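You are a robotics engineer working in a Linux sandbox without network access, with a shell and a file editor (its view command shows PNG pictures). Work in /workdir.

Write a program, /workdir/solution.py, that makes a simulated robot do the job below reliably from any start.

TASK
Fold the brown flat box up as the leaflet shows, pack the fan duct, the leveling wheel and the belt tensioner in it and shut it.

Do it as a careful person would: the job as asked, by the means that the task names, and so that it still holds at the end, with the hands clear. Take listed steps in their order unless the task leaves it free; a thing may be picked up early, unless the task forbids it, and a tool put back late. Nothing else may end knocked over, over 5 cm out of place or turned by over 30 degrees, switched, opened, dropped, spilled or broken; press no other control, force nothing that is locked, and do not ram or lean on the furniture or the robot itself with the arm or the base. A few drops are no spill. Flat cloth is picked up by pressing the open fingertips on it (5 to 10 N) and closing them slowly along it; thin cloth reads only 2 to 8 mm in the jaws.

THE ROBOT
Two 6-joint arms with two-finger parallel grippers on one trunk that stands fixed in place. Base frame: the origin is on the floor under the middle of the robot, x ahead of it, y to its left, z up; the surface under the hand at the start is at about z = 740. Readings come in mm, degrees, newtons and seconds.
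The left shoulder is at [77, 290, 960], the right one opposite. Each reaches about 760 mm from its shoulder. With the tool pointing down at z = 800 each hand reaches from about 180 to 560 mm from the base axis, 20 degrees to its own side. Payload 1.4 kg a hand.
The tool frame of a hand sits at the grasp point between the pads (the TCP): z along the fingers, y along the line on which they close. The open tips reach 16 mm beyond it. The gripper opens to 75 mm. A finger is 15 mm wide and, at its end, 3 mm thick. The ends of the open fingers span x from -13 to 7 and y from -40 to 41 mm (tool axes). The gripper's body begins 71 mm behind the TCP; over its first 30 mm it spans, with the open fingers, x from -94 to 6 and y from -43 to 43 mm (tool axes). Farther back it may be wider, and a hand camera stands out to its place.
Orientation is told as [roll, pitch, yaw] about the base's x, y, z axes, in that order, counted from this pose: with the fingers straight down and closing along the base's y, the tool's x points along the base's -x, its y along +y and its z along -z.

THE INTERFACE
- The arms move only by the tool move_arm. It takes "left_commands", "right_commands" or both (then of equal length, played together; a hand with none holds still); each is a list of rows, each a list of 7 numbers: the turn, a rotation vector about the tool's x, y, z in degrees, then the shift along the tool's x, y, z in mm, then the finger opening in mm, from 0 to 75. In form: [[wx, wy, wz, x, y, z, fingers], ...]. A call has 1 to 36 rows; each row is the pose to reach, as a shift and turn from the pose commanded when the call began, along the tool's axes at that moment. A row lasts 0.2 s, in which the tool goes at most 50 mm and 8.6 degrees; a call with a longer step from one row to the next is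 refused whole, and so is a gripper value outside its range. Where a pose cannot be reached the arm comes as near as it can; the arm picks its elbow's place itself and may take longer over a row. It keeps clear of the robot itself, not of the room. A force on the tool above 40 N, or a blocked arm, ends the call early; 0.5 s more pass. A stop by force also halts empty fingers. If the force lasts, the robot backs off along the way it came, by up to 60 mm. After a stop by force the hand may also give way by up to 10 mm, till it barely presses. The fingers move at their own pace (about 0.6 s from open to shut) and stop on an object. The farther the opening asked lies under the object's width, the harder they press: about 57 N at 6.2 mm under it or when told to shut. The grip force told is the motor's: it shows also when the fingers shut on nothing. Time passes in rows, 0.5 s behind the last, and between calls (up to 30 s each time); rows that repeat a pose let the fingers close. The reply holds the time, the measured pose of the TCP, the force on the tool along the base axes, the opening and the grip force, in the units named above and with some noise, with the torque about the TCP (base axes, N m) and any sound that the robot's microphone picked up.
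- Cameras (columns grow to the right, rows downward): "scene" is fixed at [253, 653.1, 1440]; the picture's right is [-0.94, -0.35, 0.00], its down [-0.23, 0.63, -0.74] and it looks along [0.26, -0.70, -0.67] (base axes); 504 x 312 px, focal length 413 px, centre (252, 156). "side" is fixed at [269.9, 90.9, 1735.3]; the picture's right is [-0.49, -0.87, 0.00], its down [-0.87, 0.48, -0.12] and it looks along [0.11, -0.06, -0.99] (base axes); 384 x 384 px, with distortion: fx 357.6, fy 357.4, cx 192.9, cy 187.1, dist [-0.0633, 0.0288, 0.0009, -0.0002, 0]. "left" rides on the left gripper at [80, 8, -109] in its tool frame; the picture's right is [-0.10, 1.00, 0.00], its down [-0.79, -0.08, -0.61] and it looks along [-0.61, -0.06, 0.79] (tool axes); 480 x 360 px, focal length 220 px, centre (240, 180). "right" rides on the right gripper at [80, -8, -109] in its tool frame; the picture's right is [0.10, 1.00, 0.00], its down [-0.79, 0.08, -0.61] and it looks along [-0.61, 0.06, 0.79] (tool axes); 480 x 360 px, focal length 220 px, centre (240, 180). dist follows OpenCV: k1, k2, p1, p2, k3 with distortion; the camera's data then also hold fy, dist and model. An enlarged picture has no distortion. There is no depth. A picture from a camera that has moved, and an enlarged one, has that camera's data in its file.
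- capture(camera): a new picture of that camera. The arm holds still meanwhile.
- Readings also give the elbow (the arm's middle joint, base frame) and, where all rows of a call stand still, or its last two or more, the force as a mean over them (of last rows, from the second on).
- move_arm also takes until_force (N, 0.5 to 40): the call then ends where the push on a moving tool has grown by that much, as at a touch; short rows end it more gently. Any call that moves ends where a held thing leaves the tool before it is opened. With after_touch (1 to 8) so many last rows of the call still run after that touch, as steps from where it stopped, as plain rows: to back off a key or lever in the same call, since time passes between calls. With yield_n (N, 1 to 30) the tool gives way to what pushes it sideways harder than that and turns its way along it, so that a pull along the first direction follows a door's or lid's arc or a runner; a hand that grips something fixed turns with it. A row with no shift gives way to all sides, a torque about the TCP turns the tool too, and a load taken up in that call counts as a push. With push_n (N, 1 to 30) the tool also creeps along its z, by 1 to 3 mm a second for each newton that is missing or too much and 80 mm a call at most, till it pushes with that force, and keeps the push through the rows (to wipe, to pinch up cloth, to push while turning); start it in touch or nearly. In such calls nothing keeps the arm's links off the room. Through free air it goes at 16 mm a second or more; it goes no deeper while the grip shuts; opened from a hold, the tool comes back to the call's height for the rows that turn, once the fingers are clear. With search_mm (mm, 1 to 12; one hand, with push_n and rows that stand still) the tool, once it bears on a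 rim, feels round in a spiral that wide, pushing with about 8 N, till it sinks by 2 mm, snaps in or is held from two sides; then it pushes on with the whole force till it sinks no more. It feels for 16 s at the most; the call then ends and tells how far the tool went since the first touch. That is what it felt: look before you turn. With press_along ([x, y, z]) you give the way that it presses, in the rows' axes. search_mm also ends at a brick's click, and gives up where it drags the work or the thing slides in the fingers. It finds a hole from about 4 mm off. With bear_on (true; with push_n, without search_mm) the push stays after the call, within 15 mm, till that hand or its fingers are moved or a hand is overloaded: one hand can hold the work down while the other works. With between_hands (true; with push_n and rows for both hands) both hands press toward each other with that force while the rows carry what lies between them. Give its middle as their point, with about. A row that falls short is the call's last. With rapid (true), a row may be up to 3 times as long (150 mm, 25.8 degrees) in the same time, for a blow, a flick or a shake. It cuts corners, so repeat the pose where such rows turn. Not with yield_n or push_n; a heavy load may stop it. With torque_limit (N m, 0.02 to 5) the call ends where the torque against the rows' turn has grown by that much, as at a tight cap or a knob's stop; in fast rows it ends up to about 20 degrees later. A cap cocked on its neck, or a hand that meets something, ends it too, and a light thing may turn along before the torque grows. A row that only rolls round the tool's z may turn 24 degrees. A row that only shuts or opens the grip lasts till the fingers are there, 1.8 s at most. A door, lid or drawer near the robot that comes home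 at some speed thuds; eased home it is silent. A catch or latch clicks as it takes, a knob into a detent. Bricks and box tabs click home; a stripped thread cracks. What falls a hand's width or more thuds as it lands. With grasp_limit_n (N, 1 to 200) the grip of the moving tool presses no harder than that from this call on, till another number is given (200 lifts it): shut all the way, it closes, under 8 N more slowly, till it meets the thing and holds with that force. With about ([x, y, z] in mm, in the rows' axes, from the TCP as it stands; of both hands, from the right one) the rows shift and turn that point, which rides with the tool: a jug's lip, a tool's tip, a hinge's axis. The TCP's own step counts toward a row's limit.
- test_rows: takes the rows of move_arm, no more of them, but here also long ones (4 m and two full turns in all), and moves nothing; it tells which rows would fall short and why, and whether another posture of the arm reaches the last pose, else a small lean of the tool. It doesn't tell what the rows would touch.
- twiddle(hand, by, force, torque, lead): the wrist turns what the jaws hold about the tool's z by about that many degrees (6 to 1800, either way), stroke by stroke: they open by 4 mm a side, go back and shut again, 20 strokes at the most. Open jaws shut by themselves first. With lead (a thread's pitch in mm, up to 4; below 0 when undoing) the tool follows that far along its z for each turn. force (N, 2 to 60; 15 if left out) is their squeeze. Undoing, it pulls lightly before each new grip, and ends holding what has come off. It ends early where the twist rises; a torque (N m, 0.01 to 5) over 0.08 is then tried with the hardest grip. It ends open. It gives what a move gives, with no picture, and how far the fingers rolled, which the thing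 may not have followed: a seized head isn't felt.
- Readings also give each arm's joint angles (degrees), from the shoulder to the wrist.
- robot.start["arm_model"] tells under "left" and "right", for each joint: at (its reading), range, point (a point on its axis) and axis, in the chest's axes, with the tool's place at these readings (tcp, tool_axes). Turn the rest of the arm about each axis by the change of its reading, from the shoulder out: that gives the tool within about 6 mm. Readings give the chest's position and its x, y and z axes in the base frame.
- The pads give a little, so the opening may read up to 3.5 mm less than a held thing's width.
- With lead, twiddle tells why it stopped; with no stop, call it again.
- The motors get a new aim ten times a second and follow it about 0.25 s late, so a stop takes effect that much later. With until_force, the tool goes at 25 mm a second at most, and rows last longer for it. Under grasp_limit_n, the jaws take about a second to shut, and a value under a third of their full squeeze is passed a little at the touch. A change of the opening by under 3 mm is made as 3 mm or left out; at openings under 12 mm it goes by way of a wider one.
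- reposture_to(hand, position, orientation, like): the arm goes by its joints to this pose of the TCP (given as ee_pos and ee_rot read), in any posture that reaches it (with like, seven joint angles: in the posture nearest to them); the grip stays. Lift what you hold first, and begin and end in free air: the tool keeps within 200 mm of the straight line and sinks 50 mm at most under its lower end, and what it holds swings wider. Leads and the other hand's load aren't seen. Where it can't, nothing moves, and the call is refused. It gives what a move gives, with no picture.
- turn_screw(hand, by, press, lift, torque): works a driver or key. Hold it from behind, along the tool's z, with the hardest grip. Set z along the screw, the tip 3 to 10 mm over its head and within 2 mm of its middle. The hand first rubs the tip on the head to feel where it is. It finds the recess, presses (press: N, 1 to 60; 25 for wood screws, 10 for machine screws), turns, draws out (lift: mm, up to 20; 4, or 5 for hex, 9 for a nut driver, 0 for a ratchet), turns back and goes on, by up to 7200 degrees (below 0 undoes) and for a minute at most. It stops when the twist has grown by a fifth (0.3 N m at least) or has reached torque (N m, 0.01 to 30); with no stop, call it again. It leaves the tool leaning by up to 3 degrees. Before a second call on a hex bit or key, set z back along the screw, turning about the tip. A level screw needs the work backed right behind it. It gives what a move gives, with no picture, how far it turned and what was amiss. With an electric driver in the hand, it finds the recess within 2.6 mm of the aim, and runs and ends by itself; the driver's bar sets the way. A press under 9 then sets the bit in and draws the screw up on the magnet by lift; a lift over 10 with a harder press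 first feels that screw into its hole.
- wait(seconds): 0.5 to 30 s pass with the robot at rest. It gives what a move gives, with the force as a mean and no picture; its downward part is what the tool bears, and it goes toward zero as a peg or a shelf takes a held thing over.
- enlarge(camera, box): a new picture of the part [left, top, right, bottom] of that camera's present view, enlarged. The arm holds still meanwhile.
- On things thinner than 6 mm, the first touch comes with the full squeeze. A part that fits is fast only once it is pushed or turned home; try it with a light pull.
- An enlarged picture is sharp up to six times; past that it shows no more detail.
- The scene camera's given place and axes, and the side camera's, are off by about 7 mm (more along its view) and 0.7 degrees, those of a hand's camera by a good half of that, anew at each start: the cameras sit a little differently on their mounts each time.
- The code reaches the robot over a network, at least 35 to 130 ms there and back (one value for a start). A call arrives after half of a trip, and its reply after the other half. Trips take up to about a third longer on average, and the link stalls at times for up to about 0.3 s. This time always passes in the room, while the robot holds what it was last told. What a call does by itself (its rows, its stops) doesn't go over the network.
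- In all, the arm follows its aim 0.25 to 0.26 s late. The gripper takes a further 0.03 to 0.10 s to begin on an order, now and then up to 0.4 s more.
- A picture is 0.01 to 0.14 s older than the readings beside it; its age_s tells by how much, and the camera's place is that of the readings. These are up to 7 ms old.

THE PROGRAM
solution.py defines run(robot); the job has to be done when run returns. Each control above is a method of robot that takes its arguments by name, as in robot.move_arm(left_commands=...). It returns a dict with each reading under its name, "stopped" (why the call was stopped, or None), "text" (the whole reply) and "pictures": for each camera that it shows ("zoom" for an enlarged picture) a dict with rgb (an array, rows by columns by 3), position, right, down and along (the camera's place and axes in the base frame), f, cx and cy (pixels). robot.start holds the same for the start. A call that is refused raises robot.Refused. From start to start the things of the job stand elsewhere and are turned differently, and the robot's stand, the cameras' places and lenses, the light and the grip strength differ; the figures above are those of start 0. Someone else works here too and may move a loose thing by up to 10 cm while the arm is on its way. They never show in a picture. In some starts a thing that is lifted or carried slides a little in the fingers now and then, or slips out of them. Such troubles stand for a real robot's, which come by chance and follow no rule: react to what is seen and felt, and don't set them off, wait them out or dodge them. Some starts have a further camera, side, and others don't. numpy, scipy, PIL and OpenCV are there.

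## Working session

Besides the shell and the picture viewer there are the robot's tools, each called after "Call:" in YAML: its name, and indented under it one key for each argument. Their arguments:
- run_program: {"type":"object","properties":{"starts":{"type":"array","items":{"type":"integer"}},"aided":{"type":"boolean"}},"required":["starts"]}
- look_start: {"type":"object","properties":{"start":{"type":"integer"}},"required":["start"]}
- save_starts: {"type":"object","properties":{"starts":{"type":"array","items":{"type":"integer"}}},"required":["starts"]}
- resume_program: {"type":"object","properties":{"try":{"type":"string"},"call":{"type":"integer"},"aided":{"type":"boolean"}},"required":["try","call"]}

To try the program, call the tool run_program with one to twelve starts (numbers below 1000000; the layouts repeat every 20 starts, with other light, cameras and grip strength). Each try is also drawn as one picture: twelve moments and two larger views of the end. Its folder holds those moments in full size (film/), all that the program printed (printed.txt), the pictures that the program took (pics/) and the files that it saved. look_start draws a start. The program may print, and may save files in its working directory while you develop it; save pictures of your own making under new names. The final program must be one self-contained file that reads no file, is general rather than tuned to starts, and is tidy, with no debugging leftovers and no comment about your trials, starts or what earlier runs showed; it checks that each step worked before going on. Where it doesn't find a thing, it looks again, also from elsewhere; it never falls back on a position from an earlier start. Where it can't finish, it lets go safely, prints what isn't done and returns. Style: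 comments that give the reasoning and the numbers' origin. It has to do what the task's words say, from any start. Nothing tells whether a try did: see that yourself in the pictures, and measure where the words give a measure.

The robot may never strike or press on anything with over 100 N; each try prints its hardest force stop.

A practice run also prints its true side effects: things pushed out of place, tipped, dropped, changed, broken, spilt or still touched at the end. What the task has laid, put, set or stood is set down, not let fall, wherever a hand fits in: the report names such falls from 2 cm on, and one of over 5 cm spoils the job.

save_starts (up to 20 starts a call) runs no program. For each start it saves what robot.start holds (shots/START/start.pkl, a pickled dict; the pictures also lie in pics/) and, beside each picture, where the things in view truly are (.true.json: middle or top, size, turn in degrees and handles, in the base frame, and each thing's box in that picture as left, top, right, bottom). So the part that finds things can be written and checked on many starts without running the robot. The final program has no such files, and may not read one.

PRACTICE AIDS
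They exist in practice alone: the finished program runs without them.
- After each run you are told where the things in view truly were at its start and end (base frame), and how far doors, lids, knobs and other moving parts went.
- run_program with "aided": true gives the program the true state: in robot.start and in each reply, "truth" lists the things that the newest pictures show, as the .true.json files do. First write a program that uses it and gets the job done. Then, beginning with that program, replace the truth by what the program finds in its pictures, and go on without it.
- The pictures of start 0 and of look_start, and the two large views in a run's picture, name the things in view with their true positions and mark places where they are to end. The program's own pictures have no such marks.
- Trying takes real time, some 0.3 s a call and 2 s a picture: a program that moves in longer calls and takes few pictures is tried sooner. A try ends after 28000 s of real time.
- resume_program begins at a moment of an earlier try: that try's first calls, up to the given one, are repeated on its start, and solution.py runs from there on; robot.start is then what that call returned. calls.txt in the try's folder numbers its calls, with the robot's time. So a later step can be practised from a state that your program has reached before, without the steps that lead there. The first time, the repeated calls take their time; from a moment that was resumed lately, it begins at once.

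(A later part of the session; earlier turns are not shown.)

```bash
cd /workdir; cat src/e_parts.py src/f_worker.py src/h_run.py
```

```text
# ---------------------------------------------------------------- seeing the parts
# A part is told by its colour (lowest and highest hue, least saturation; the table counts as white), and placed
# by its shape: the corners, in mm, of the convex body round it, measured in close pictures. It is gripped at
# `grip` in that frame, and set down at `berth` (x, y, yaw in the box): 10 mm and more clear of the walls, along
# which the lid's wings and flap go.

Part = namedtuple('Part', 'colour shape grip berth')
PARTS = {
    'fan duct': Part((160, 200, 0.14),
                     block((-21.5, 3.3), (-23.3, 23.3), (0, 19)) + block((21.5,), (-13, 13), (0, 19)),
                     (-8, 0), (24, 35, 0)),
    'leveling wheel': Part((-25, 14, 0.2),
                           [(*(22.5 * np.array(cos_sin(a))), z) for a in range(0, 360, 15) for z in (0, 18)],
                           (0, 0), (22, -33, -30)),
    'belt tensioner': Part((39, 62, 0.33),
                           block((-12, 12), (-27, 27), (0, 18)),
                           (0, 0), (-21, 0, 0)),
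}
COMPASS = np.array([cos_sin(a) for a in range(0, 360, 15)])


def within_work(points):
    """Whether points lie on the part of the table that the arms work on."""
    return (points[..., 0] > 180) & (points[..., 0] < 720) & (np.abs(points[..., 1]) < 420)


def part_mask(picture, name):
    low, high, least = PARTS[name].colour
    mask = (picture.hue > low) & (picture.hue < high) & (picture.saturation > least) & (picture.light > -2.2)
    return cv2.medianBlur(np.uint8(mask), 3)


def part_in(eyes, picture, name):
    """The pose of a part's underside, and whether all of it is in view; None if the picture does not show it."""
    part, camera = PARTS[name], eyes.camera(picture, eyes.state)
    mask = part_mask(picture, name)
    count, labels = cv2.connectedComponents(cv2.dilate(mask, np.ones((7, 7))))
    blobs = []
    for k in range(1, count):
        pixels = np.argwhere((labels == k) & (mask > 0))[:, ::-1]
        middle = picture.ground(camera, pixels.mean(0, keepdims=True), 15)[0]
        area = len(pixels) * (picture.project(camera, middle)[1] / picture.f) ** 2
        if within_work(middle) and 200 < area < 4000:       # mm2; the parts show 700 to 2300
            blobs.append((area, pixels, middle))
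    if not blobs:
        return None
    _, pixels, middle = max(blobs, key=lambda blob: blob[0])
    # The shape is fitted to how far the blob reaches each way, but for the ways in which it may be cut off.
    reach = pixels @ COMPASS.T
    beyond = pixels[reach.argmax(0)] + 3 * COMPASS
    hidden = np.isfinite(cast(camera[:3, 3], picture.rays(camera, beyond), eyes.hands_in(picture, eyes.state))).any(1)
    free = picture.holds(beyond, 1) & ~hidden

    def placed(v):
        return pose([*v[:2], TABLE + 3.5], rot(Z, v[2]))        # the tray's floor is 4 mm high, the card 3 mm

    def misfit(v):
        shown = picture.project(camera, apply(placed(v), part.shape))[0] @ COMPASS.T
        return np.r_[(shown.max(0) - reach.max(0))[free], (v[:2] - middle[:2]) / 20]
    fits = [least_squares(misfit, [*middle[:2], yaw], loss='soft_l1') for yaw in range(0, 360, 60)]
    return placed(min(fits, key=lambda fit: fit.cost).x), free.mean() > 0.85


def tray_in(eyes, picture, near):
    """Points (x, y) all over the dark tray round this place, as far as the picture shows it."""
    camera = eyes.camera(picture, eyes.state)
    rows, columns = np.mgrid[2:picture.light.shape[0]:4, 2:picture.light.shape[1]:4]
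    pixels = np.c_[columns.ravel(), rows.ravel()]
    points = picture.ground(camera, pixels, 5)[:, :2]
    off = np.linalg.norm(points - near, axis=1)
    dark = (picture.light[rows, columns] < -0.48) & (picture.brown[rows, columns] < BROWN / 2)
    dark = dark.ravel() & (off < 200)
    dark &= np.isinf(cast(camera[:3, 3], picture.rays(camera, pixels), eyes.hands_in(picture, eyes.state))).all(1)
    dark = cv2.morphologyEx(np.uint8(dark).reshape(rows.shape), cv2.MORPH_OPEN, np.ones((3, 3)))
    labels = cv2.connectedComponents(dark)[1].ravel()
    return points[np.isin(labels, labels[(off < 70) & (labels > 0)])]


# ---------------------------------------------------------------- working on the box

PARKS = {'left': pose([290, 420, 975], DOWN), 'right': pose([330, -170, 950], DOWN)}
NO_FORCE = (0, 0, 0)

# The room on the table (box frame) that the card and the fingers round it need while the box is flat, while its
# front lies flat, while that is folded over, and after that. The tray must stay outside it.
FLAT_ROOM = both_halves([(-162, 82), (-120, 127), (-20, 150), (40, 150), (215, 115), (270, 62)])
FRONT_ROOM = both_halves([(-174, 25), (-162, 82), (275, 115)])
WALL_ROOM = both_halves([(-112, 85), (275, 115)])
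BOX_ROOM = both_halves([(-85, 95), (110, 95)])


class Worker:
    """Puts fingers where they are meant to be on the box, moves the box about, looks, and tries again."""

    def __init__(self, robot):
        self.hands = Hands(robot)
        self.eyes = Eyes(robot, self.hands)
        self.go, self.wait, self.angles = self.hands.go, self.hands.wait, self.eyes.angles
        self.cases = [{}]       # the angles that the step under way may leave behind
        self.held = None        # the left tool's pose on the box while it holds it by a wall
        self.tray = self.first_tray = np.zeros((0, 2))
        self.places = {}        # where each part was last seen

    # ---- hands

    def at(self, hand, T, gap, force=NO_FORCE, box=None):
        """The row that truly brings the tool to the pose T of the box frame, where it pushes with this force."""
        box = self.eyes.box() if box is None else box
        return self.hands.arm[hand].pushing(self.eyes.reading_for(hand, box @ T), box[:3, :3] @ force), gap

    def aim(self, hand, tip, R, force=NO_FORCE, gap=0.0, finger=0):
        """Like at, for a fingertip: that on the tool's +y side (finger=1), the other (-1) or their middle (0)."""
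        return self.at(hand, tip_at(tip - R[:, 1] * finger * gap / 2, R), gap, force)

    def reaches(self, hand, T, box=None):
        """Whether the tool gets to the pose T of the box frame with 4 degrees of the elbow's bend to spare."""
        box = self.eyes.box() if box is None else box
        return self.hands.arm[hand].posture(self.eyes.reading_for(hand, box @ T))[2] > ELBOW + 4

    def tip(self, hand, finger=0):
        return apply(inv(self.eyes.box()) @ self.eyes.tool(hand), [0, finger * self.hands.gap(hand) / 2, TIP])

    def steer(self, hand, legs, gain, trim=NO_FORCE, **options):
        """Play legs of aims (tip, R, force, gap, finger); each makes up for a share of the last one's miss."""
        for leg in legs:
            self.go({hand: [self.aim(hand, np.add(tip, trim), *more) for tip, *more in leg]}, **options)
            trim = trim + gain * (leg[-1][0] - self.tip(hand, *leg[-1][4:]))
            trim *= 25 / max(np.linalg.norm(trim), 25)
        return trim

    def holder(self, hand, spot, toward, lean, yaw):
        """Rows for a hand that holds the card down with its shut fingers: by height, press and sideways push."""
        def row(z, press=0.0, push=NO_FORCE):
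            return self.aim(hand, [*spot, z], leaning(toward, lean, yaw), push - press * Z)
        return row

    @staticmethod
    def landing(row, press, z=CARD):
        """The way down to the height z, by row(z, press). The last of it is slow: 50 mm/s strikes with 40 N.

        The press grows only in touch, for in the air it would throw the soft arm off.
        """
        return [row(z + up) for up in (20, 15, 11, 7, 3.5, 0)] + [
            row(z, n) for n in (1.5, 3, 4.5, 6, 9, 13, 18) if n < press] + [row(z, press)]

    def travel(self, **goals):
        """Take hands to rows through the air, with their tips 45 mm over the parts and over any card near by."""
        rim = apply(self.eyes.box(), rim_at(self.angles()))

        def level(spot):
            off = np.maximum(np.linalg.norm(rim[:, :2] - spot, axis=1) - 110, 0)       # a hand is 110 mm in radius
            return max((rim[:, 2] - off).max(), TABLE + 30) + 45 + TIP
        self.go({h: self.hands.way_to(h, goal, level) for h, goal in goals.items()}, mm=45, deg=8)
        for hand in goals:
            self.hands.anchor(hand)

    def park(self, hand):
        if any(apart(self.hands.command[hand][0], PARKS[hand]) > 10):
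            self.travel(**{hand: (PARKS[hand], 75)})

    def let_go(self):
        """Open the fingers a little and draw them back along themselves."""
        self.held = None
        for hand in HANDS:
            T, gap = self.hands.read(hand), min(self.hands.gap(hand) + 20, 75)
            with suppress(Snag):
                self.go({hand: [(T, gap), (T, gap), (backed(T, 55), gap)]}, grasp_limit_n=200)

    # ---- eyes

    def look(self, hands=HANDS, slack=1.0):
        if not self.eyes.look(hands, self.cases, slack):
            raise Snag('the box is not where it was')
        self.cases = [{}]

    def approach(self, **aims):
        """Bring hands to the rows that their functions give, and look from there till they are truly there."""
        before = self.eyes.box()
        for _ in range(3):
            goals = {h: aim() for h, aim in aims.items()}
            self.travel(**goals)
            self.look(list(aims))
            if any(apart(before, self.eyes.box()) > [30, 12]):
                raise Snag('the box has moved')
            if all(all(apart(goals[h][0], aim()[0]) < [9, 5]) for h, aim in aims.items()):
                break

    def find_box(self, stray=(168, 60)):
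        """Look for the box from above where it last was, and then from elsewhere."""
        self.park('right')
        x, y = np.clip(self.eyes.box()[:2, 3], [320, 130], [420, 330])
        for dx, dy in ((-40, 0), (-40, 140), (50, -30), (-70, 60)):
            self.travel(left=(pose([x + dx, y + dy, 980], DOWN), 75))
            if self.eyes.look(HANDS, self.cases, 10, stray):
                self.cases = [{}]
                return
        raise Trouble('the box is nowhere to be seen')

    def find_part(self, name):
        """Look for a part in the last pictures, and then from several places along the table."""
        for spot in (None, (330, -170), (400, -60), (300, 20), (380, -300)):
            if spot:
                self.park('left')
                self.travel(right=(pose([*spot, 950], DOWN), 75))
                self.eyes.snap('right')
            for picture in self.eyes.pictures[::-1]:
                found = part_in(self.eyes, picture, name)
                if found:
                    self.places[name] = found[0]
                    return
        raise Trouble(f'the {name} is nowhere to be seen')

    def survey(self):
        """Calibrate the cameras by the fingertips, and find the blank, the parts and their tray."""
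        for hand in HANDS:
            views = self.eyes.snap(hand)
            for x, y in ((290, 260), (270, 350), (350, 420), (400, 260)):
                if self.eyes.calibrate(views):
                    break
                self.travel(**{hand: (pose([x, SIDE[hand] * y, 950], DOWN), 75)})
                views = views + self.eyes.snap(hand)
        self.eyes.expect(Eyes.BOX, [360, 130, 0], 1)        # the middle of the search, which spans the arms' reach
        self.find_box(stray=(252, 180))
        for name in PARTS:
            self.find_part(name)
        near = np.mean([T[:2, 3] for T in self.places.values()], axis=0)
        self.tray = self.first_tray = np.vstack([near, *(tray_in(self.eyes, p, near) for p in self.eyes.pictures)])

    # ---- moving the box

    def crowded(self, box, room, margin):
        planes = ConvexHull(room).equations
        tray = (self.tray - box[:2, 3]) @ box[:2, :2]
        return ((tray @ planes[:, :2].T + planes[:, 2]).max(1) < margin).any()

    def cleared(self, place, room, spare=0.0):
        """This place (x, y, yaw) for the box, moved to the left till the tray is 9 mm outside the room, or more."""
        place = np.array(place, float)
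        while self.crowded(on_table(*place), room, 9 + spare):
            place[1] += 3
        return place

    def way(self, places, room, count, spare=0.0):
        """The box's places from where it is, in count steps to each of these, with room to spare between them."""
        way = [self.eyes.state[Eyes.BOX]]
        for place in places:
            way += [self.cleared(way[-1] + s * (place - way[-1]), room, spare * np.sin(np.pi * s))
                    for s in np.linspace(0, 1, count + 1)[1:]]
        return way

    def slide(self, places, room):
        """Slide the box through these places with the left hand, which grips it."""
        # A corner that swings past the tray would hook it and take it along, and the tray is seen up to 13 mm off.
        swing = abs(places[-1][2] - self.eyes.state[2])
        way = self.way(places, room, 4 + int(swing / len(places) / 8), min(swing, 20))
        rows = [self.at('left', self.held, 0, box=on_table(*step)) for step in way[1:]]
        try:
            self.go({'left': rows}, mm=25, deg=6, rest=1)
        finally:
            box = self.eyes.tool('left') @ inv(self.held)
            self.eyes.expect(Eyes.BOX, [*box[:2, 3], way[-1][2] + yaw_of(inv(on_table(*way[-1])) @ box)], [10, 10, 4])

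    def drag(self, place, room, press=13):
        """Move the flat blank with a hand pressing on each side; one hand alone slips when it tries to turn it."""
        # On a turned blank the spot that is nearer to the stand shifts away from it. A bent side is spared.
        spots = {h: np.clip(s * self.eyes.state[2], 0, 40) * X + s * (96 if self.angles()[h + ' side'] < 7 else 40) * Y
                 for h, s in SIDE.items()}

        def row(h, z, press=0.0, ahead=np.zeros(3), box=None, lead=0.0):
            """The card rubs on the table with about 0.45 of the press."""
            tip = apply(self.eyes.box() if box is None else box, spots[h] + z * Z) + lead * ahead
            return self.at(h, tip_at(tip, leaning(SIDE[h] * Y, 25)), 0, press * (0.45 * ahead - Z), np.eye(4))

        def pulling(h, before, box, lead=8.0):
            """A fingertip that drags trails its reading by 8 mm."""
            ahead = apply(box, spots[h]) - apply(before, spots[h])
            return row(h, CARD, press, ahead / max(np.linalg.norm(ahead), 3), box, lead)

        def lagging(h):
            ahead = apply(boxes[-1], spots[h]) - apply(boxes[-2], spots[h])
            miss = apply(boxes[-1], spots[h]) - apply(self.eyes.tool(h), TIP * Z)
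            return np.clip(8 + miss @ ahead / max(np.linalg.norm(ahead), 3), 0, 25)
        self.approach(**{h: partial(row, h, 70) for h in HANDS})
        self.go({h: self.landing(partial(row, h), press) for h in HANDS})
        way = self.way([place], room, 4)
        boxes = [on_table(*step) for step in way]
        self.go({h: [pulling(h, *pair) for pair in zip(boxes, boxes[1:])] for h in HANDS}, mm=15, rest=1)
        self.go({h: [pulling(h, *boxes[-2:], 8 + lagging(h))] for h in HANDS}, mm=8, rest=1)      # for a rougher table
        self.eyes.expect(Eyes.BOX, way[-1], [10, 10, 5])
        self.go({h: [row(h, CARD, press), row(h, 8), row(h, 70)] for h in HANDS})
        self.look()

    def take(self, grip):
        """Grip a wall of the box with the left hand."""
        self.approach(left=lambda: self.at('left', backed(grip, 55), 40))
        self.go({'left': [self.at('left', grip, 40), self.at('left', grip, 0)]}, mm=25, rest=2)
        self.held = grip

    def release(self, slack=3.0):
        grip, self.held = self.held, None
        self.go({'left': [(self.hands.command['left'][0], 30)] * 2 + [self.at('left', backed(grip, 65), 30)]}, mm=25)
        self.look(['left'], slack)

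    def carry(self, place, room):
        """Move the box by a side wall, and keep hold of it.

        The wrist turns far enough for the left wall up to a yaw of about 100 degrees, and for the right one
        from 60 on. A box that turns its lid to the robot goes round by a wide way, so the lid clears the stand.
        """
        yaw = self.eyes.state[2]
        if self.held is None and max(yaw, place[2]) < 100:
            wall = panel_frame('left side', self.angles())
            self.take(tip_at(apply(wall, [24, 0, 0]), leaning(Y, 90 - self.angles()['left side'])))
        elif self.held is None:
            self.take(tip_at([-20, -81.5, 20], leaning(Y, 0, 180)))
        round_about = [np.array(via) for via in ((450, 230, 150), (450, 250, 200))
                       if min(yaw, place[2]) + 10 < via[2] < max(yaw, place[2]) - 10]
        self.slide(round_about[::1 if place[2] > yaw else -1] + [place], room)

    def clear_away(self):
        """Park the right hand, and see from there where the tray is now."""
        self.park('right')
        if self.eyes.state[2] < 150:        # turned farther, the raised lid casts a shadow that passes for tray
            self.tray = np.vstack([self.first_tray, tray_in(self.eyes, self.eyes.snap('right')[0], self.first_tray[0])])

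    def move_box(self, place, room):
        """See to it that the box lies free at about this place, where both hands reach what comes next."""
        for _ in range(4):
            box = self.eyes.box()
            there = all(apart(box, on_table(*self.cleared(place, room))) < [22, 9]) and box[0, 3] > place[0] - 12
            if there and self.held is None and not self.crowded(box, room, 0):
                return
            self.clear_away()
            if min(self.angles()[h + ' side'] for h in HANDS) < 55:
                self.drag(self.cleared(place, room), room)
            else:
                self.carry(self.cleared(place, room), room)
                self.release()
        raise Snag('the box does not get to its place')

    def achieve(self, what, done, step, *where):
        """Do a step, with the box where it needs it, till the pictures show that it has worked."""
        lost = False
        for _ in range(8):
            try:
                if lost:
                    self.let_go()
                    self.find_box()
                    lost = False
                if not done():
                    if where:
                        self.move_box(*where)
                    step()
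                if done():
                    return
                print(f'{what}: not yet')
            except Snag as snag:
                print(f'{what}: {snag}')
                lost = True
        raise Trouble(f'could not {what}')


def run(robot):
    job = Job(robot)
    try:
        job.survey()
        for step in job.steps():
            job.achieve(*step)
        print('The box is folded, packed and shut.')
    except (Trouble, Snag, robot.Refused) as trouble:
        print(f'Not done: {trouble}. The steps after it are left undone.')
        job.let_go()
    for hand in HANDS:
        with suppress(Snag, robot.Refused):
            job.park(hand)
```

Call:
resume_program:
  try: "075_start62"
  call: 244
  aided: true

```text
start 62: the program ran to its end; ended at 1153 s after 283 calls; force stops 0; side effects: spare tensioner was dropped, not set down; spare duct was dropped, not set down; fan duct was let fall 5 cm into its place; belt tensioner was let fall 5 cm into its place; picture: runs/077_start62/film.png
truly, at the start (base frame, mm): brown flat box middle [417.0, 220.0, 741.0], turned -79.0 degrees; fan duct middle [458.0, -70.0, 753.0], turned -61.0 degrees; brown flat box inside top [419.0, 220.0, 743.0], turned -79.0 degrees; leveling wheel middle [532.0, -38.0, 753.0], turned -67.0 degrees; belt tensioner middle [605.0, -7.0, 753.0], turned -75.0 degrees; folded green t-shirt middle [380.0, -528.0, 750.0], turned -1.0 degrees; brown flat box inner wall middle [282.0, 193.0, 741.0], turned to 0.0 degrees (shut 90.0, open 0.0); brown flat box wall top middle [306.0, 198.0, 741.0], turned to -0.0 degrees (shut 90.0, open 0.0); brown flat box front wall middle [331.0, 202.0, 741.0], turned to -0.0 degrees (shut 90.0, open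 0.0); brown flat box right front ear middle [349.0, 101.0, 741.0], turned to -0.0 degrees (shut 90.0, open 0.0); brown flat box left front ear middle [308.0, 303.0, 741.0], turned to -0.0 degrees (shut 90.0, open 0.0); brown flat box right side middle [437.0, 118.0, 741.0], turned to 0.0 degrees (shut 90.0, open 0.0); brown flat box left side middle [397.0, 321.0, 741.0], turned to 0.0 degrees (shut 90.0, open 0.0); brown flat box back wall middle [504.0, 237.0, 741.0], turned to -0.0 degrees (shut 90.0, open 0.0); brown flat box right back ear middle [523.0, 136.0, 741.0], turned to 0.0 degrees (shut 90.0, open 0.0); brown flat box left back ear middle [483.0, 338.0, 741.0], turned to 0.0 degrees (shut 90.0, open 0.0)
truly, at the end (base frame, mm): brown flat box middle [370.0, 135.0, 741.0], turned 18.0 degrees; fan duct middle [335.0, 132.0, 752.0], turned 24.0 degrees; brown flat box inside top [369.0, 137.0, 743.0], turned 18.0 degrees; leveling wheel middle [393.0, 157.0, 752.0], turned 24.0 degrees; belt tensioner middle [389.0, 93.0, 757.0], turned 20.0 degrees; brown flat box lid flap middle [306.0, 330.0, 847.0], turned to 65.3 degrees (shut 90.0, open 0.0); brown flat box lid middle [321.0, 283.0, 797.0], turned to -0.4 degrees (shut 90.0, open 0.0); brown flat box right lid wing middle [396.0, 301.0, 812.0], turned to 91.1 degrees (shut 90.0, open 0.0); brown flat box left lid wing middle [251.0, 253.0, 812.0], turned to 94.1 degrees (shut 90.0, open 0.0); brown flat box wall top middle [390.0, 75.0, 785.0], turned to 88.6 degrees (shut 90.0, open 0.0); brown flat box front wall middle [391.0, 72.0, 763.0], turned to 89.3 degrees (shut 90.0, open 0.0); brown flat box back wall middle [343.0, 216.0, 753.0], turned to 32.3 degrees (shut 90.0, open 0.0); brown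 flat box inner wall middle [389.0, 79.0, 763.0], turned to 90.4 degrees (shut 90.0, open 0.0); spares tray middle [532.0, -38.0, 744.0], turned -67.0 degrees; brown flat box right back ear middle [404.0, 215.0, 763.0], turned to 86.0 degrees (shut 90.0, open 0.0); brown flat box left back ear middle [295.0, 179.0, 763.0], turned to 85.0 degrees (shut 90.0, open 0.0)
truly, parts that move: brown flat box inner wall turns from 90 (shut) to 0 (open) degrees: 0 at the start, 0 to 90.4 on the way, 90.4 at the end; brown flat box wall top turns from 90 (shut) to 0 (open) degrees: -0 at the start, -0 to 88.6 on the way, 88.6 at the end; brown flat box front wall turns from 90 (shut) to 0 (open) degrees: -0 at the start, -0 to 89.3 on the way, 89.3 at the end; brown flat box right front ear turns from 90 (shut) to 0 (open) degrees: -0 at the start, -0 to -0 on the way, -0 at the end; brown flat box left front ear turns from 90 (shut) to 0 (open) degrees: -0 at the start, -0 to 89.5 on the way, 89.5 at the end; brown flat box right side turns from 90 (shut) to 0 (open) degrees: 0 at the start, 0 to 89.9 on the way, 89.9 at the end; brown flat box left side turns from 90 (shut) to 0 (open) degrees: 0 at the start, 0 to 89 on the way, 89 at the end; brown flat box back wall turns from 90 (shut) to 0 (open) degrees: -0 at the start, -0 to 32.3 on the way, 32.3 at the end
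pack the fan duct: the fan duct is not in the fingers
pack the leveling wheel: the leveling wheel is not in the fingers
pack the leveling wheel: the leveling wheel is not in the fingers
pack the belt tensioner: the belt tensioner is not in the fingers
pack the belt tensioner: the belt tensioner does not show clearly
pack the belt tensioner: the belt tensioner does not show clearly
pack the belt tensioner: the belt tensioner does not show clearly
pack the belt tensioner: the belt tensioner does not show clearly
pack the belt tensioner: the belt tensioner does not show clearly
pack the belt tensioner: the belt tensioner does not show clearly
pack the belt tensioner: the belt tensioner does not show clearly
Not done: could not pack the belt tensioner.
```

```bash
cd /workdir; cut -c1-220 runs/077_start62/dev.txt | sed -n 1,140p
```

```text
== 15 pack the fan duct (call 244)
245 480 dev_go:1792<pack:1558  L(297 -15 220) g75 F(-1 0 -1) 
246 482 dev_go:1792<pack:1559  R(-229 4 72) g75 F(1 -1 -0) 
247     PART r fan duct (461 -69 744 30) true(458 -70 753 29) inbox(-227 -20 4) whole 1
248 484 dev_go:1792<pack:1566  R(-229 -11 9) g75 F(-1 6 0) 
249 487 dev_go:1792<pack:1567  R(-229 -12 9) g47 F(-0 2 1) 
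250 488 dev_go:1792<pack:1568  R(-229 -10 30) g47 F(-1 -0 -1) | duct(458 -71 774 30 1)
251 492 dev_go:1788<pack:1571  R(-37 19 73) g47 F(-6 11 -1) | duct(358 104 813 108 0)
DROP at (-30, 20)
252 496 dev_go:1790<pack:1571  R(-37 18 72) g0 F(1 -1 -0) | duct(359 104 752 108 0)
253 497 dev_go:1792<pack:1571  R(17 35 75) g0 F(-0 0 0) 
PRINT pack the fan duct: the fan duct is not in the fingers
254 499 dev_go:1792<let_go:918  L(298 -17 276) g75 F(-1 1 -2) 
255 500 dev_go:1792<let_go:918  R(3 32 126) g20 F(7 -11 1) 
256 505 dev_go:1792<find_box:941  R(-275 130 190) g75 F(1 -2 1) 
257 508 dev_go:1792<find_box:944  L(19 35 228) g75 F(0 0 0) 
259     LOOK lr  [sc 417 n 386 sh 0.97 su 8] at(372 139 109) err(3 -3 1) 0.2s
260 512 dev_go:1792<pack:1558  L(298 -13 222) g75 F(1 -3 2) 
261 514 dev_go:1792<pack:1559  R(-232 13 75) g75 F(-1 6 0) 
262     PART r fan duct (358 167 744 3) true(359 104 752 108) inbox(31 5 4) whole 0
263 518 dev_go:1792<pack:1559  R(42 42 74) g75 F(-8 8 -0) 
264     PART r fan duct (372 110 744 114) true(359 104 752 108) inbox(-27 9 4) whole 0
265 523 dev_go:1792<pack:1559  R(-55 6 79) g75 F(-5 10 -1) 
266     PART r fan duct (351 130 744 120) true(359 104 752 108) inbox(-2 23 4) whole 1
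267 524 dev_go:1792<pack:1559  R(-30 17 78) g75 F(-4 7 0) 
268     PART r fan duct (354 126 744 110) true(359 104 752 108) inbox(-6 22 4) whole 1
269 526 dev_go:1792<pack:1559  R(-34 22 73) g75 F(5 -9 -1) 
270     PART r fan duct (357 129 744 103) true(359 104 752 108) inbox(-4 18 4) whole 1
271 528 dev_go:1792<pack:1566  R(-13 19 12) g63 F(-1 1 1) 
272 530 dev_go:1792<pack:1567  R(-13 18 12) g48 F(1 -1 1) 
273 532 dev_go:1792<pack:1568  R(-15 19 67) g48 F(-1 -0 -0) | duct(358 103 807 108 1)
274 533 dev_go:1792<pack:1571  R(16 34 75) g48 F(-6 9 -1) | duct(335 128 814 114 0)
276     LOOK lr  [sc 225 n 232 sh 0.93 su 4] at(372 140 108) err(4 -3 0) 0.2s
277 537 dev_go:1792<pack:1576  R(16 34 10) g48 F(-1 2 0) | duct(334 132 755 114 1)
278 539 dev_go:1792<pack:1588  R(14 34 89) g75 F(2 -3 0) | duct(335 132 752 114 0)
280     LOOK lr  [sc 248 n 266 sh 0.88 su 3] at(372 141 109) err(5 -4 1) 0.2s
280     PART r fan duct (336 139 744 115) true(335 132 752 114) inbox(10 35 4) whole 1
== 16 pack the leveling wheel (call 280)
281 544 dev_go:1792<pack:1559  R(-240 -61 66) g75 F(0 -1 -0) 
282     PART r leveling wheel (529 -41 744 -0) true(532 -38 753 23) inbox(-223 -91 4) whole 1
283 548 dev_go:1792<pack:1566  R(-224 -90 9) g75 F(-0 2 0) 
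284 552 dev_go:1792<pack:1567  R(-223 -92 9) g0 F(-1 1 -1) | wheel(551 -30 753 38 0)
285 553 dev_go:1792<pack:1568  R(-224 -90 30) g0 F(-1 2 -2) 
PRINT pack the leveling wheel: the leveling wheel is not in the fingers
286 554 dev_go:1792<let_go:918  L(297 -12 277) g75 F(-1 -4 2) 
287 556 dev_go:1792<let_go:918  R(-229 -71 78) g20 F(0 -3 -1) 
288 558 dev_go:1792<find_box:941  R(-275 130 186) g75 F(0 -7 1) 
289 561 dev_go:1792<find_box:944  L(18 37 227) g75 F(5 5 -3) 
291     LOOK lr  [sc 411 n 382 sh 0.96 su 7] at(372 139 109) err(3 -3 1) 0.2s
292 565 dev_go:1792<pack:1558  L(299 -14 222) g75 F(-0 -2 1) 
293 568 dev_go:1792<pack:1559  R(-229 -58 71) g75 F(-2 8 -0) 
294     PART r leveling wheel (553 -25 744 -64) true(551 -30 753 38) inbox(-214 -119 4) whole 1
295 570 dev_go:1792<pack:1559  R(-219 -87 73) g75 F(-1 6 0) 
296     PART r leveling wheel (554 -25 744 4) true(551 -30 753 38) inbox(-213 -120 4) whole 1
297 573 dev_go:1792<pack:1566  R(-213 -118 11) g75 F(-1 3 1) 
298 576 dev_go:1792<pack:1567  R(-212 -120 10) g44 F(-0 0 -0) 
299 577 dev_go:1792<pack:1568  R(-212 -117 30) g44 F(1 -6 -3) | wheel(547 -30 773 39 1)
300 580 dev_go:1788<pack:1571  R(-0 -29 73) g44 F(-0 -1 0) | wheel(396 142 811 88 1)
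DROP at (0, -30)
301 584 dev_go:1790<pack:1571  R(1 -30 73) g0 F(-1 1 -0) | wheel(396 142 752 88 0)
302 586 dev_go:1792<pack:1571  R(22 -34 77) g0 F(-2 1 -0) 
PRINT pack the leveling wheel: the leveling wheel is not in the fingers
303 587 dev_go:1792<let_go:918  L(299 -14 276) g75 F(-1 2 -2) 
304 588 dev_go:1792<let_go:918  R(-1 -25 122) g20 F(-2 5 -3) 
305 592 dev_go:1792<find_box:941  R(-272 130 191) g75 F(1 -7 3) 
306 595 dev_go:1792<find_box:944  L(21 36 229) g75 F(1 -1 -0) 
308     LOOK lr  [sc 426 n 383 sh 0.97 su 2] at(372 140 109) err(4 -3 1) 0.2s
309 598 dev_go:1792<pack:1558  L(302 -13 221) g75 F(-0 -4 1) 
310 601 dev_go:1792<pack:1559  R(-220 -84 69) g75 F(-2 9 1) 
311     PART r leveling wheel None
311     PART r leveling wheel None
312 603 dev_go:1792<pack:1559  R(-273 129 189) g75 F(1 -0 -2) 
313     PART r leveling wheel (401 149 744 -11) true(396 142 752 88) inbox(0 -31 4) whole 1
314 607 dev_go:1792<pack:1559  R(-19 -3 72) g75 F(-3 7 1) 
315     PART r leveling wheel (405 157 744 106) true(396 142 752 88) inbox(6 -37 4) whole 1
316 611 dev_go:1792<pack:1566  R(5 -37 11) g61 F(-1 2 1) 
317 613 dev_go:1792<pack:1567  R(6 -39 12) g44 F(5 -8 1) | wheel(398 142 752 89 0)
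318 614 dev_go:1792<pack:1568  R(3 -34 66) g44 F(-0 -1 -2) | wheel(394 138 806 89 1)
319 617 dev_go:1792<pack:1571  R(21 -32 71) g44 F(4 -7 -0) | wheel(391 149 810 114 1)
321     LOOK lr  [sc 266 n 279 sh 0.89 su 5] at(372 142 109) err(6 -4 1) 0.2s
322 620 dev_go:1792<pack:1576  R(22 -34 12) g44 F(-1 2 0) | wheel(393 157 757 114 1)
323 622 dev_go:1792<pack:1588  R(21 -33 86) g75 F(2 -5 -0) | wheel(393 157 752 114 0)
325     LOOK lr  [sc 277 n 289 sh 0.89 su 1] at(372 142 109) err(6 -4 1) 0.2s
325     PART r leveling wheel (395 164 744 180) true(393 157 752 114) inbox(14 -29 4) whole 1
== 17 pack the belt tensioner (call 325)
326 627 dev_go:1792<pack:1559  R(-210 -141 61) g75 F(-2 10 0) 
327     PART r belt tensioner (604 -8 744 -164) true(605 -7 753 15) inbox(-216 -173 4) whole 1
328 630 dev_go:1792<pack:1566  R(-214 -173 11) g75 F(0 2 -0) 
329 632 dev_go:1792<pack:1567  R(-214 -173 10) g55 F(-0 -1 -0) 
330 634 dev_go:1792<pack:1568  R(-216 -170 31) g55 F(1 -8 -1) | tensioner(602 -9 773 15 1)
331 638 dev_go:1788<pack:1571  R(-38 4 62) g55 F(1 -4 -1) | tensioner(373 103 798 107 2)
DROP at (-35, 0)
332 642 dev_go:1790<pack:1571  R(-36 -1 71) g0 F(-0 -2 0) | tensioner(389 93 757 110 90)
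333 644 dev_go:1792<pack:1571  R(-22 -1 74) g0 F(-1 1 -0) 
PRINT pack the belt tensioner: the belt tensioner is not in the fingers
334 645 dev_go:1792<let_go:918  L(299 -13 276) g75 F(0 2 -2) 
335 646 dev_go:1792<let_go:918  R(-55 -5 116) g20 F(3 -7 -1) 
336 651 dev_go:1792<find_box:941  R(-276 131 188) g75 F(-1 -4 1) 
337 654 dev_go:1792<find_box:944  L(19 36 231) g75 F(1 0 0) 
339     LOOK lr  [sc 426 n 385 sh 0.97 su 5] at(372 139 109) err(4 -3 1) 0.2s
340 658 dev_go:1792<pack:1558  L(299 -14 221) g75 F(0 -2 2) 
341 662 dev_go:1792<pack:1559  R(-210 -129 65) g75 F(-2 10 0) 
342     PART r belt tensioner None
342     PART r belt tensioner None
343 665 dev_go:1792<pack:1559  R(-273 131 193) g75 F(-1 5 -1) 
344     PART r belt tensioner (399 119 744 129) true(389 93 757 110) inbox(-28 -19 4) whole 1
345 673 dev_go:1792<pack:1559  R(-68 -36 66) g75 F(2 -13 -0) 
346     PART r belt tensioner None
346     PART r belt tensioner None
347 678 dev_go:1792<pack:1559  R(-272 129 192) g75 F(0 -1 -1) 
348     PART r belt tensioner (398 116 744 130) true(389 93 757 110) inbox(-31 -17 4) whole 1
349 686 dev_go:1792<pack:1559  R(-73 -34 67) g75 F(2 -8 -0) 
350     PART r belt tensioner None
350     PART r belt tensioner None
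351 690 dev_go:1792<pack:1559  R(-271 130 192) g75 F(0 -2 -2) 
352     PART r belt tensioner (398 115 744 129) true(389 93 757 110) inbox(-31 -17 4) whole 1
353 698 dev_go:1792<pack:1559  R(-72 -33 67) g75 F(-1 5 0) 
354     PART r belt tensioner None
354     PART r belt tensioner None
355 702 dev_go:1792<pack:1559  R(-273 130 192) g75 F(0 -2 -1) 
356     PART r belt tensioner (399 117 744 -49) true(389 93 757 110) inbox(-30 -19 4) whole 1
357 710 dev_go:1792<pack:1559  R(-70 -38 68) g75 F(2 -10 -0) 
358     PART r belt tensioner None
358     PART r belt tensioner None
359 715 dev_go:1792<pack:1559  R(-271 130 192) g75 F(1 -0 0) 
360     PART r belt tensioner (399 116 744 -51) true(389 93 757 110) inbox(-31 -18 4) whole 1
PRINT pack the belt tensioner: the belt tensioner does not show clearly
361 716 dev_go:1792<let_go:918  L(299 -14 275) g75 F(1 -0 -3) 
362 718 dev_go:1792<let_go:918  R(-271 132 244) g75 F(-0 3 -2) 
363 720 dev_go:1792<find_box:941  R(-272 133 192) g75 F(1 -2 1) 
364 723 dev_go:1792<find_box:944  L(18 38 228) g75 F(0 -2 1) 
366     LOOK lr  [sc 421 n 383 sh 0.96 su 1] at(372 140 109) err(4 -4 1) 0.2s
367 727 dev_go:1792<pack:1558  L(298 -14 222) g75 F(-1 -3 2) 
368 734 dev_go:1792<pack:1559  R(-76 -33 65) g75 F(-2 11 0) 
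369     PART r belt tensioner None
369     PART r belt tensioner None
370 739 dev_go:1792<pack:1559  R(-274 131 192) g75 F(1 -7 0) 
371     PART r belt tensioner (400 117 744 -51) true(389 93 757 110) inbox(-31 -19 4) whole 1
372 746 dev_go:1792<pack:1559  R(-74 -38 66) g75 F(2 -12 -1) 
373     PART r belt tensioner None
```

View /workdir/runs/077_start62/film.png

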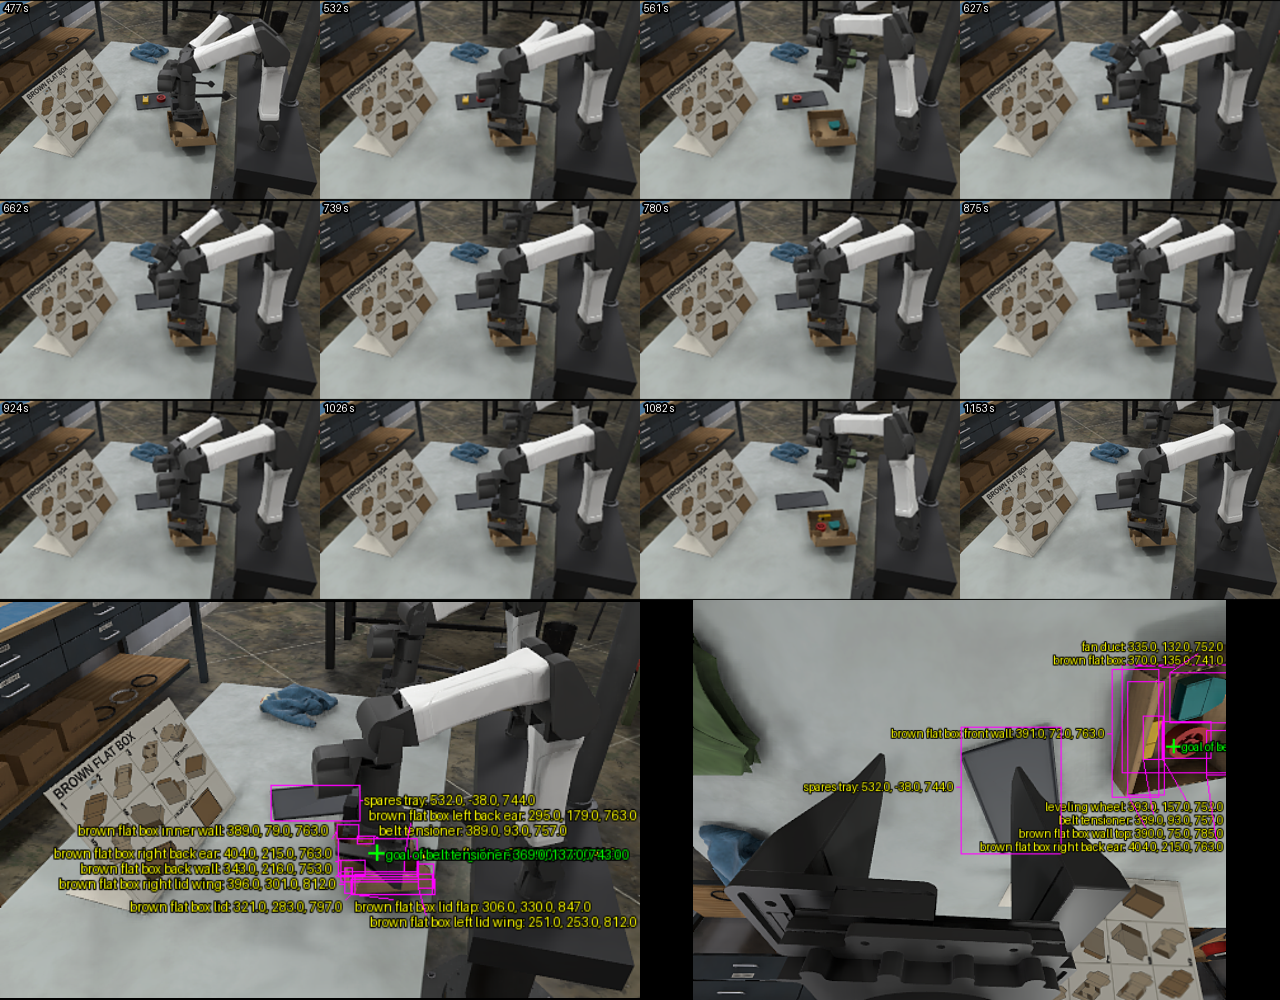

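```bash
cd /workdir; for d in runs/07[1-6]_start*; do echo "$d: $(awk '/== 16/,/== 17/' $d/dev.txt | grep -E 'PART r|pack:.*wheel|PRINT' | head -4 | sed -E 's/^ *[0-9]+ +[0-9]* *//; s/PART r leveling wheel//; s/inbox.*//; s/[a-z_]+:[0-9]+<?//g; s/F\([^)]*\)//' | tr '\n' ';' | cut -c1-230)"; done | sed 's/runs\///'
```

```text
071_start22:  (531 -38 744 5) true(532 -38 753 23) ;  R(-218 -93 32) g44  | wheel(529 -40 773 23 1);  R(24 -34 68) g44  | wheel(393 170 803 72 1);  R(24 -34 16) g44  | wheel(394 173 752 72 0);
071_start29:  (460 -198 744 4) true(459 -196 753 24) ;  R(-346 21 33) g44  | wheel(457 -197 776 24 0);  R(21 -32 65) g44  | wheel(396 169 805 87 1);  R(22 -34 13) g44  | wheel(396 174 752 87 0);
071_start33:  (437 -137 744 58) true(440 -133 753 -19) ;  R(-283 31 34) g44  | wheel(439 -135 776 -19 0);  R(20 -33 66) g44  | wheel(394 171 804 36 0);  R(23 -34 14) g44  | wheel(396 174 752 36 0);
071_start36:  (447 -65 744 -83) true(449 -64 753 14) ;  R(-214 -1 33) g44  | wheel(446 -66 773 14 1);  R(20 -33 66) g44  | wheel(398 166 804 63 1);  R(23 -34 14) g44  | wheel(399 168 752 62 0);
071_start38:  (464 -35 744 60) true(465 -34 753 -1) ;  R(-203 -28 34) g45  | wheel(464 -36 776 -1 0);  R(22 -32 66) g45  | wheel(396 180 806 44 0);  R(22 -32 12) g45  | wheel(396 180 752 44 0);
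071_start52:  (465 -185 744 172) true(463 -184 753 -9) ;  R(-339 15 30) g45  | wheel(462 -185 776 -9 1);  R(22 -32 58) g45  | wheel(394 171 803 53 1);  R(21 -33 6) g45  | wheel(394 173 752 53 1);
071_start55:  (413 -126 744 2) true(412 -127 753 -21) ;  R(-265 47 35) g44  | wheel(410 -129 777 -20 0);  R(22 -33 67) g44  | wheel(392 169 807 32 1);  R(22 -33 11) g44  | wheel(392 169 752 32 0);
071_start91:  (450 -9 744 180) true(450 -3 753 4) ;  R(-232 -9 9) g45  | wheel(452 -4 753 4 0);  R(-232 -7 33) g45  | wheel(449 -6 776 4 1);  R(21 -33 66) g45  | wheel(396 242 806 45 2);
072_start21:  (474 -157 744 138) true(476 -143 753 -36) ; (475 -157 744 1) true(476 -143 753 -36) ;  R(-316 1 11) g0  | wheel(494 -140 753 -45 0);PRINT pack the leveling wheel: the leveling wheel is not in the fingers;
072_start23:  (404 -149 744 59) true(406 -142 753 -5) ;  R(-284 62 36) g45  | wheel(403 -145 778 -5 1);  R(21 -33 66) g45  | wheel(396 172 805 50 1);  R(22 -33 14) g45  | wheel(395 174 752 49 0);
072_start24:  (483 -148 744 10) true(483 -149 753 1) ;  R(-306 -13 35) g44  | wheel(480 -150 776 1 1);  R(23 -32 67) g44  | wheel(398 167 804 59 1);  R(24 -33 15) g44  | wheel(398 169 752 59 1);
072_start25:  (404 -132 744 62) true(407 -125 753 -14) ;  R(-269 59 36) g44  | wheel(407 -125 778 -14 0);  R(21 -33 66) g44  | wheel(393 180 805 38 0);  R(22 -34 18) g44  | box(369 143 109 0) wheel(394 181 753 35 3);
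072_start27:  (500 -135 744 -3) true(506 -128 753 6) ;  R(-301 -32 32) g43  | wheel(502 -131 773 6 1);  R(21 -33 67) g43  | wheel(398 174 803 64 1);  R(23 -35 17) g43  | wheel(399 176 752 64 1);
072_start28: 
072_start30:  (504 -199 744 3) true(509 -193 753 -10) ;  R(-364 -19 10) g44  | wheel(509 -195 753 -10 0);  R(-364 -17 33) g44  | wheel(507 -196 775 -10 1);  R(21 -33 64) g44  | wheel(401 177 803 55 0);
072_start37:  (523 -134 744 114) true(523 -130 753 -22) ;  R(-310 -49 10) g44  | wheel(524 -132 753 -22 0);  R(-310 -46 32) g44  | wheel(520 -133 775 -22 1);  R(20 -33 67) g44  | wheel(399 174 807 37 0);
072_start39:  (431 -114 744 5) true(436 -111 753 -5) ;  R(-259 18 12) g45  | wheel(437 -113 753 -5 0);  R(-258 19 36) g45  | wheel(436 -114 777 -5 1);  R(21 -33 66) g45  | wheel(399 167 803 45 1);
072_start46:  (408 -117 744 4) true(410 -113 753 10) ;  R(-251 49 11) g44  | wheel(411 -115 753 10 0);  R(-251 50 34) g44  | wheel(409 -116 775 10 1);  R(21 -34 66) g44  | wheel(401 171 803 61 1);
072_start54:  (401 -198 744 -97) true(404 -193 753 -4) ;  R(-330 80 34) g45  | wheel(402 -194 777 -4 0);  R(22 -32 66) g45  | wheel(397 174 805 57 1);  R(23 -33 13) g45  | wheel(397 176 752 57 0);
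072_start80:  (410 -152 744 -0) true(412 -148 753 10) ;  R(-292 52 10) g44  | wheel(413 -150 753 10 0);  R(-292 54 36) g44  | wheel(410 -151 778 10 0);  R(22 -33 67) g44  | wheel(396 173 803 63 2);
073_start28: 
074_start21:  (425 -146 744 -0) true(425 -132 753 -22) ;  R(-287 39 9) g44  | wheel(426 -134 753 -22 0);  R(-287 40 32) g44  | wheel(426 -135 775 -22 0);  R(24 -36 71) g44  | wheel(401 186 806 33 5);
074_start26:  (409 -117 744 -176) true(410 -113 753 10) ;  R(-254 47 33) g44  | wheel(409 -115 777 10 0);  R(21 -33 66) g44  | wheel(397 171 807 61 0);  R(21 -33 11) g44  | wheel(397 171 752 61 0);
074_start31:  (449 -5 744 5) true(450 -3 753 4) ;  R(-193 -23 10) g45  | wheel(452 -4 753 4 0);  R(-194 -19 32) g45  | wheel(449 -6 774 4 1);  R(22 -33 66) g45  | wheel(396 202 805 44 0);
074_start41:  (421 -136 744 -4) true(425 -132 753 -22) ;  R(-277 42 33) g44  | wheel(423 -135 776 -22 1);  R(21 -34 67) g44  | wheel(393 175 803 32 1);  R(23 -36 16) g44  | wheel(395 178 752 32 1);
074_start43:  (402 -149 744 178) true(406 -142 753 -5) ;  R(-280 71 34) g44  | wheel(405 -144 778 -5 0);  R(22 -34 65) g44  | wheel(400 177 804 50 1);  R(23 -35 13) g44  | wheel(398 179 752 50 0);
074_start44:  (482 -150 744 -4) true(483 -149 753 1) ;  R(-310 -16 32) g44  | wheel(481 -151 775 1 1);  R(22 -34 65) g44  | wheel(395 169 804 59 1);  R(22 -35 14) g44  | wheel(395 171 752 59 1);
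074_start45:  (408 -134 744 5) true(407 -125 753 -14) ;  R(-274 52 10) g75  | wheel(338 -115 753 -21 0);PRINT pack the leveling wheel: the leveling wheel is not in the fingers; (342 -119 744 -121) true(338 -115 753 -21) ;
074_start47:  (502 -135 744 -4) true(506 -128 753 6) ;  R(-303 -35 32) g44  | wheel(503 -130 774 6 1);  R(21 -33 66) g44  | wheel(398 177 802 63 1);  R(23 -35 16) g44  | wheel(399 180 752 63 1);
074_start48:  (523 -113 744 -3) true(526 -111 753 -2) ;  R(-286 -63 31) g45  | wheel(523 -113 773 -2 1);  R(21 -34 65) g45  | wheel(402 170 804 53 1);  R(22 -34 14) g45  | wheel(402 172 752 53 1);
074_start50:  (503 -202 744 3) true(509 -193 753 -10) ;  R(-364 -10 33) g45  | wheel(506 -195 776 -9 1);  R(21 -33 66) g45  | wheel(401 175 805 57 1);  R(23 -34 13) g45  | wheel(402 178 752 57 1);
074_start57:  (521 -135 744 -4) true(523 -130 753 -22) ;  R(-304 -52 33) g44  | wheel(519 -131 775 -22 1);  R(21 -33 66) g44  | wheel(397 170 806 37 1);  R(22 -34 13) g44  | wheel(397 172 753 37 1);
074_start59:  (432 -115 744 2) true(436 -111 753 -5) ;  R(-262 26 33) g45  | wheel(434 -113 776 -5 0);  R(22 -33 66) g45  | wheel(397 172 805 47 1);  R(23 -34 12) g45  | wheel(397 175 752 47 0);
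075_start1000:  (409 -153 744 -2) true(412 -148 753 10) ;  R(-288 56 34) g44  | wheel(409 -151 778 10 0);  R(22 -34 64) g44  | wheel(396 169 805 65 0);  R(22 -33 11) g44  | wheel(397 171 752 65 0);
075_start62:   R(-240 -62 68) g75  | wheel(470 -56 753 23 0); (471 -57 744 -3) true(470 -56 753 23) ; (466 -57 744 118) true(470 -56 753 23) ;  R(-219 -27 9) g42  | wheel(473 -56 753 28 1);
075_start66:  (409 -118 744 -42) true(410 -113 753 10) ;  R(-258 47 10) g44  | wheel(411 -115 753 10 0);  R(-258 47 33) g44  | wheel(411 -115 776 10 0);  R(22 -36 66) g44  | wheel(402 176 806 60 1);
075_start68:  (523 -112 744 -2) true(526 -111 753 -2) ;  R(-283 -56 31) g45  | wheel(524 -111 773 -2 0);  R(22 -33 67) g45  | wheel(400 166 806 55 0);  R(23 -35 12) g45  | wheel(401 169 752 55 0);
075_start69:   R(-348 54 71) g75  | wheel(429 -197 753 24 0); (431 -201 744 -174) true(429 -197 753 24) ; (431 -201 744 126) true(429 -197 753 24) ;  R(-343 54 34) g44  | wheel(428 -199 777 24 0);
075_start70:  (504 -201 744 64) true(509 -193 753 -10) ;  R(-367 -12 33) g44  | wheel(506 -194 776 -10 1);  R(22 -33 65) g44  | wheel(401 179 805 56 1);  R(21 -34 13) g44  | wheel(401 180 752 56 1);
075_start72:  (463 -189 744 -129) true(463 -185 753 -8) ;  R(-340 21 32) g45  | wheel(461 -187 774 -8 1);  R(22 -33 66) g45  | wheel(395 170 807 55 1);  R(21 -33 10) g45  | wheel(396 171 752 55 1);
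075_start73:  (437 -137 744 58) true(440 -133 753 -19) ;  R(-283 32 34) g44  | wheel(438 -134 777 -20 0);  R(21 -33 64) g44  | wheel(400 173 803 35 1);  R(22 -34 13) g44  | wheel(400 175 752 35 0);
075_start74:  (400 -199 744 -8) true(404 -193 753 -4) ;  R(-331 77 9) g44  | wheel(406 -196 754 -3 0);  R(-330 80 35) g44  | wheel(403 -196 779 -3 0);  R(22 -36 66) g44  | wheel(400 176 807 59 1);
075_start75:  (417 -128 744 1) true(412 -127 753 -21) ;  R(-266 40 35) g44  | wheel(410 -128 777 -21 0);  R(21 -33 65) g44  | wheel(387 165 807 32 0);  R(22 -33 11) g44  | wheel(387 167 754 32 0);
075_start76:  (449 -63 744 -8) true(451 -61 753 15) ;  R(-217 -9 33) g44  | wheel(448 -61 776 15 1);  R(23 -32 65) g44  | wheel(396 174 806 61 1);  R(23 -34 12) g44  | wheel(396 175 752 61 0);
075_start78:  (463 -37 744 66) true(465 -34 753 -1) ;  R(-202 -30 33) g45  | wheel(464 -36 776 -1 1);  R(22 -35 68) g45  | wheel(396 176 809 45 0);  R(22 -33 11) g45  | wheel(395 177 752 45 1);
076_start62:  (529 -42 744 60) true(532 -38 753 23) ;  R(-226 -89 9) g41  | wheel(536 -40 753 29 0);  R(-227 -85 31) g40  | wheel(534 -41 774 28 4);  R(-127 -68 61) g11  !!stopped: stopped in row 7 (right hand): the held thing left the tool; t
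```

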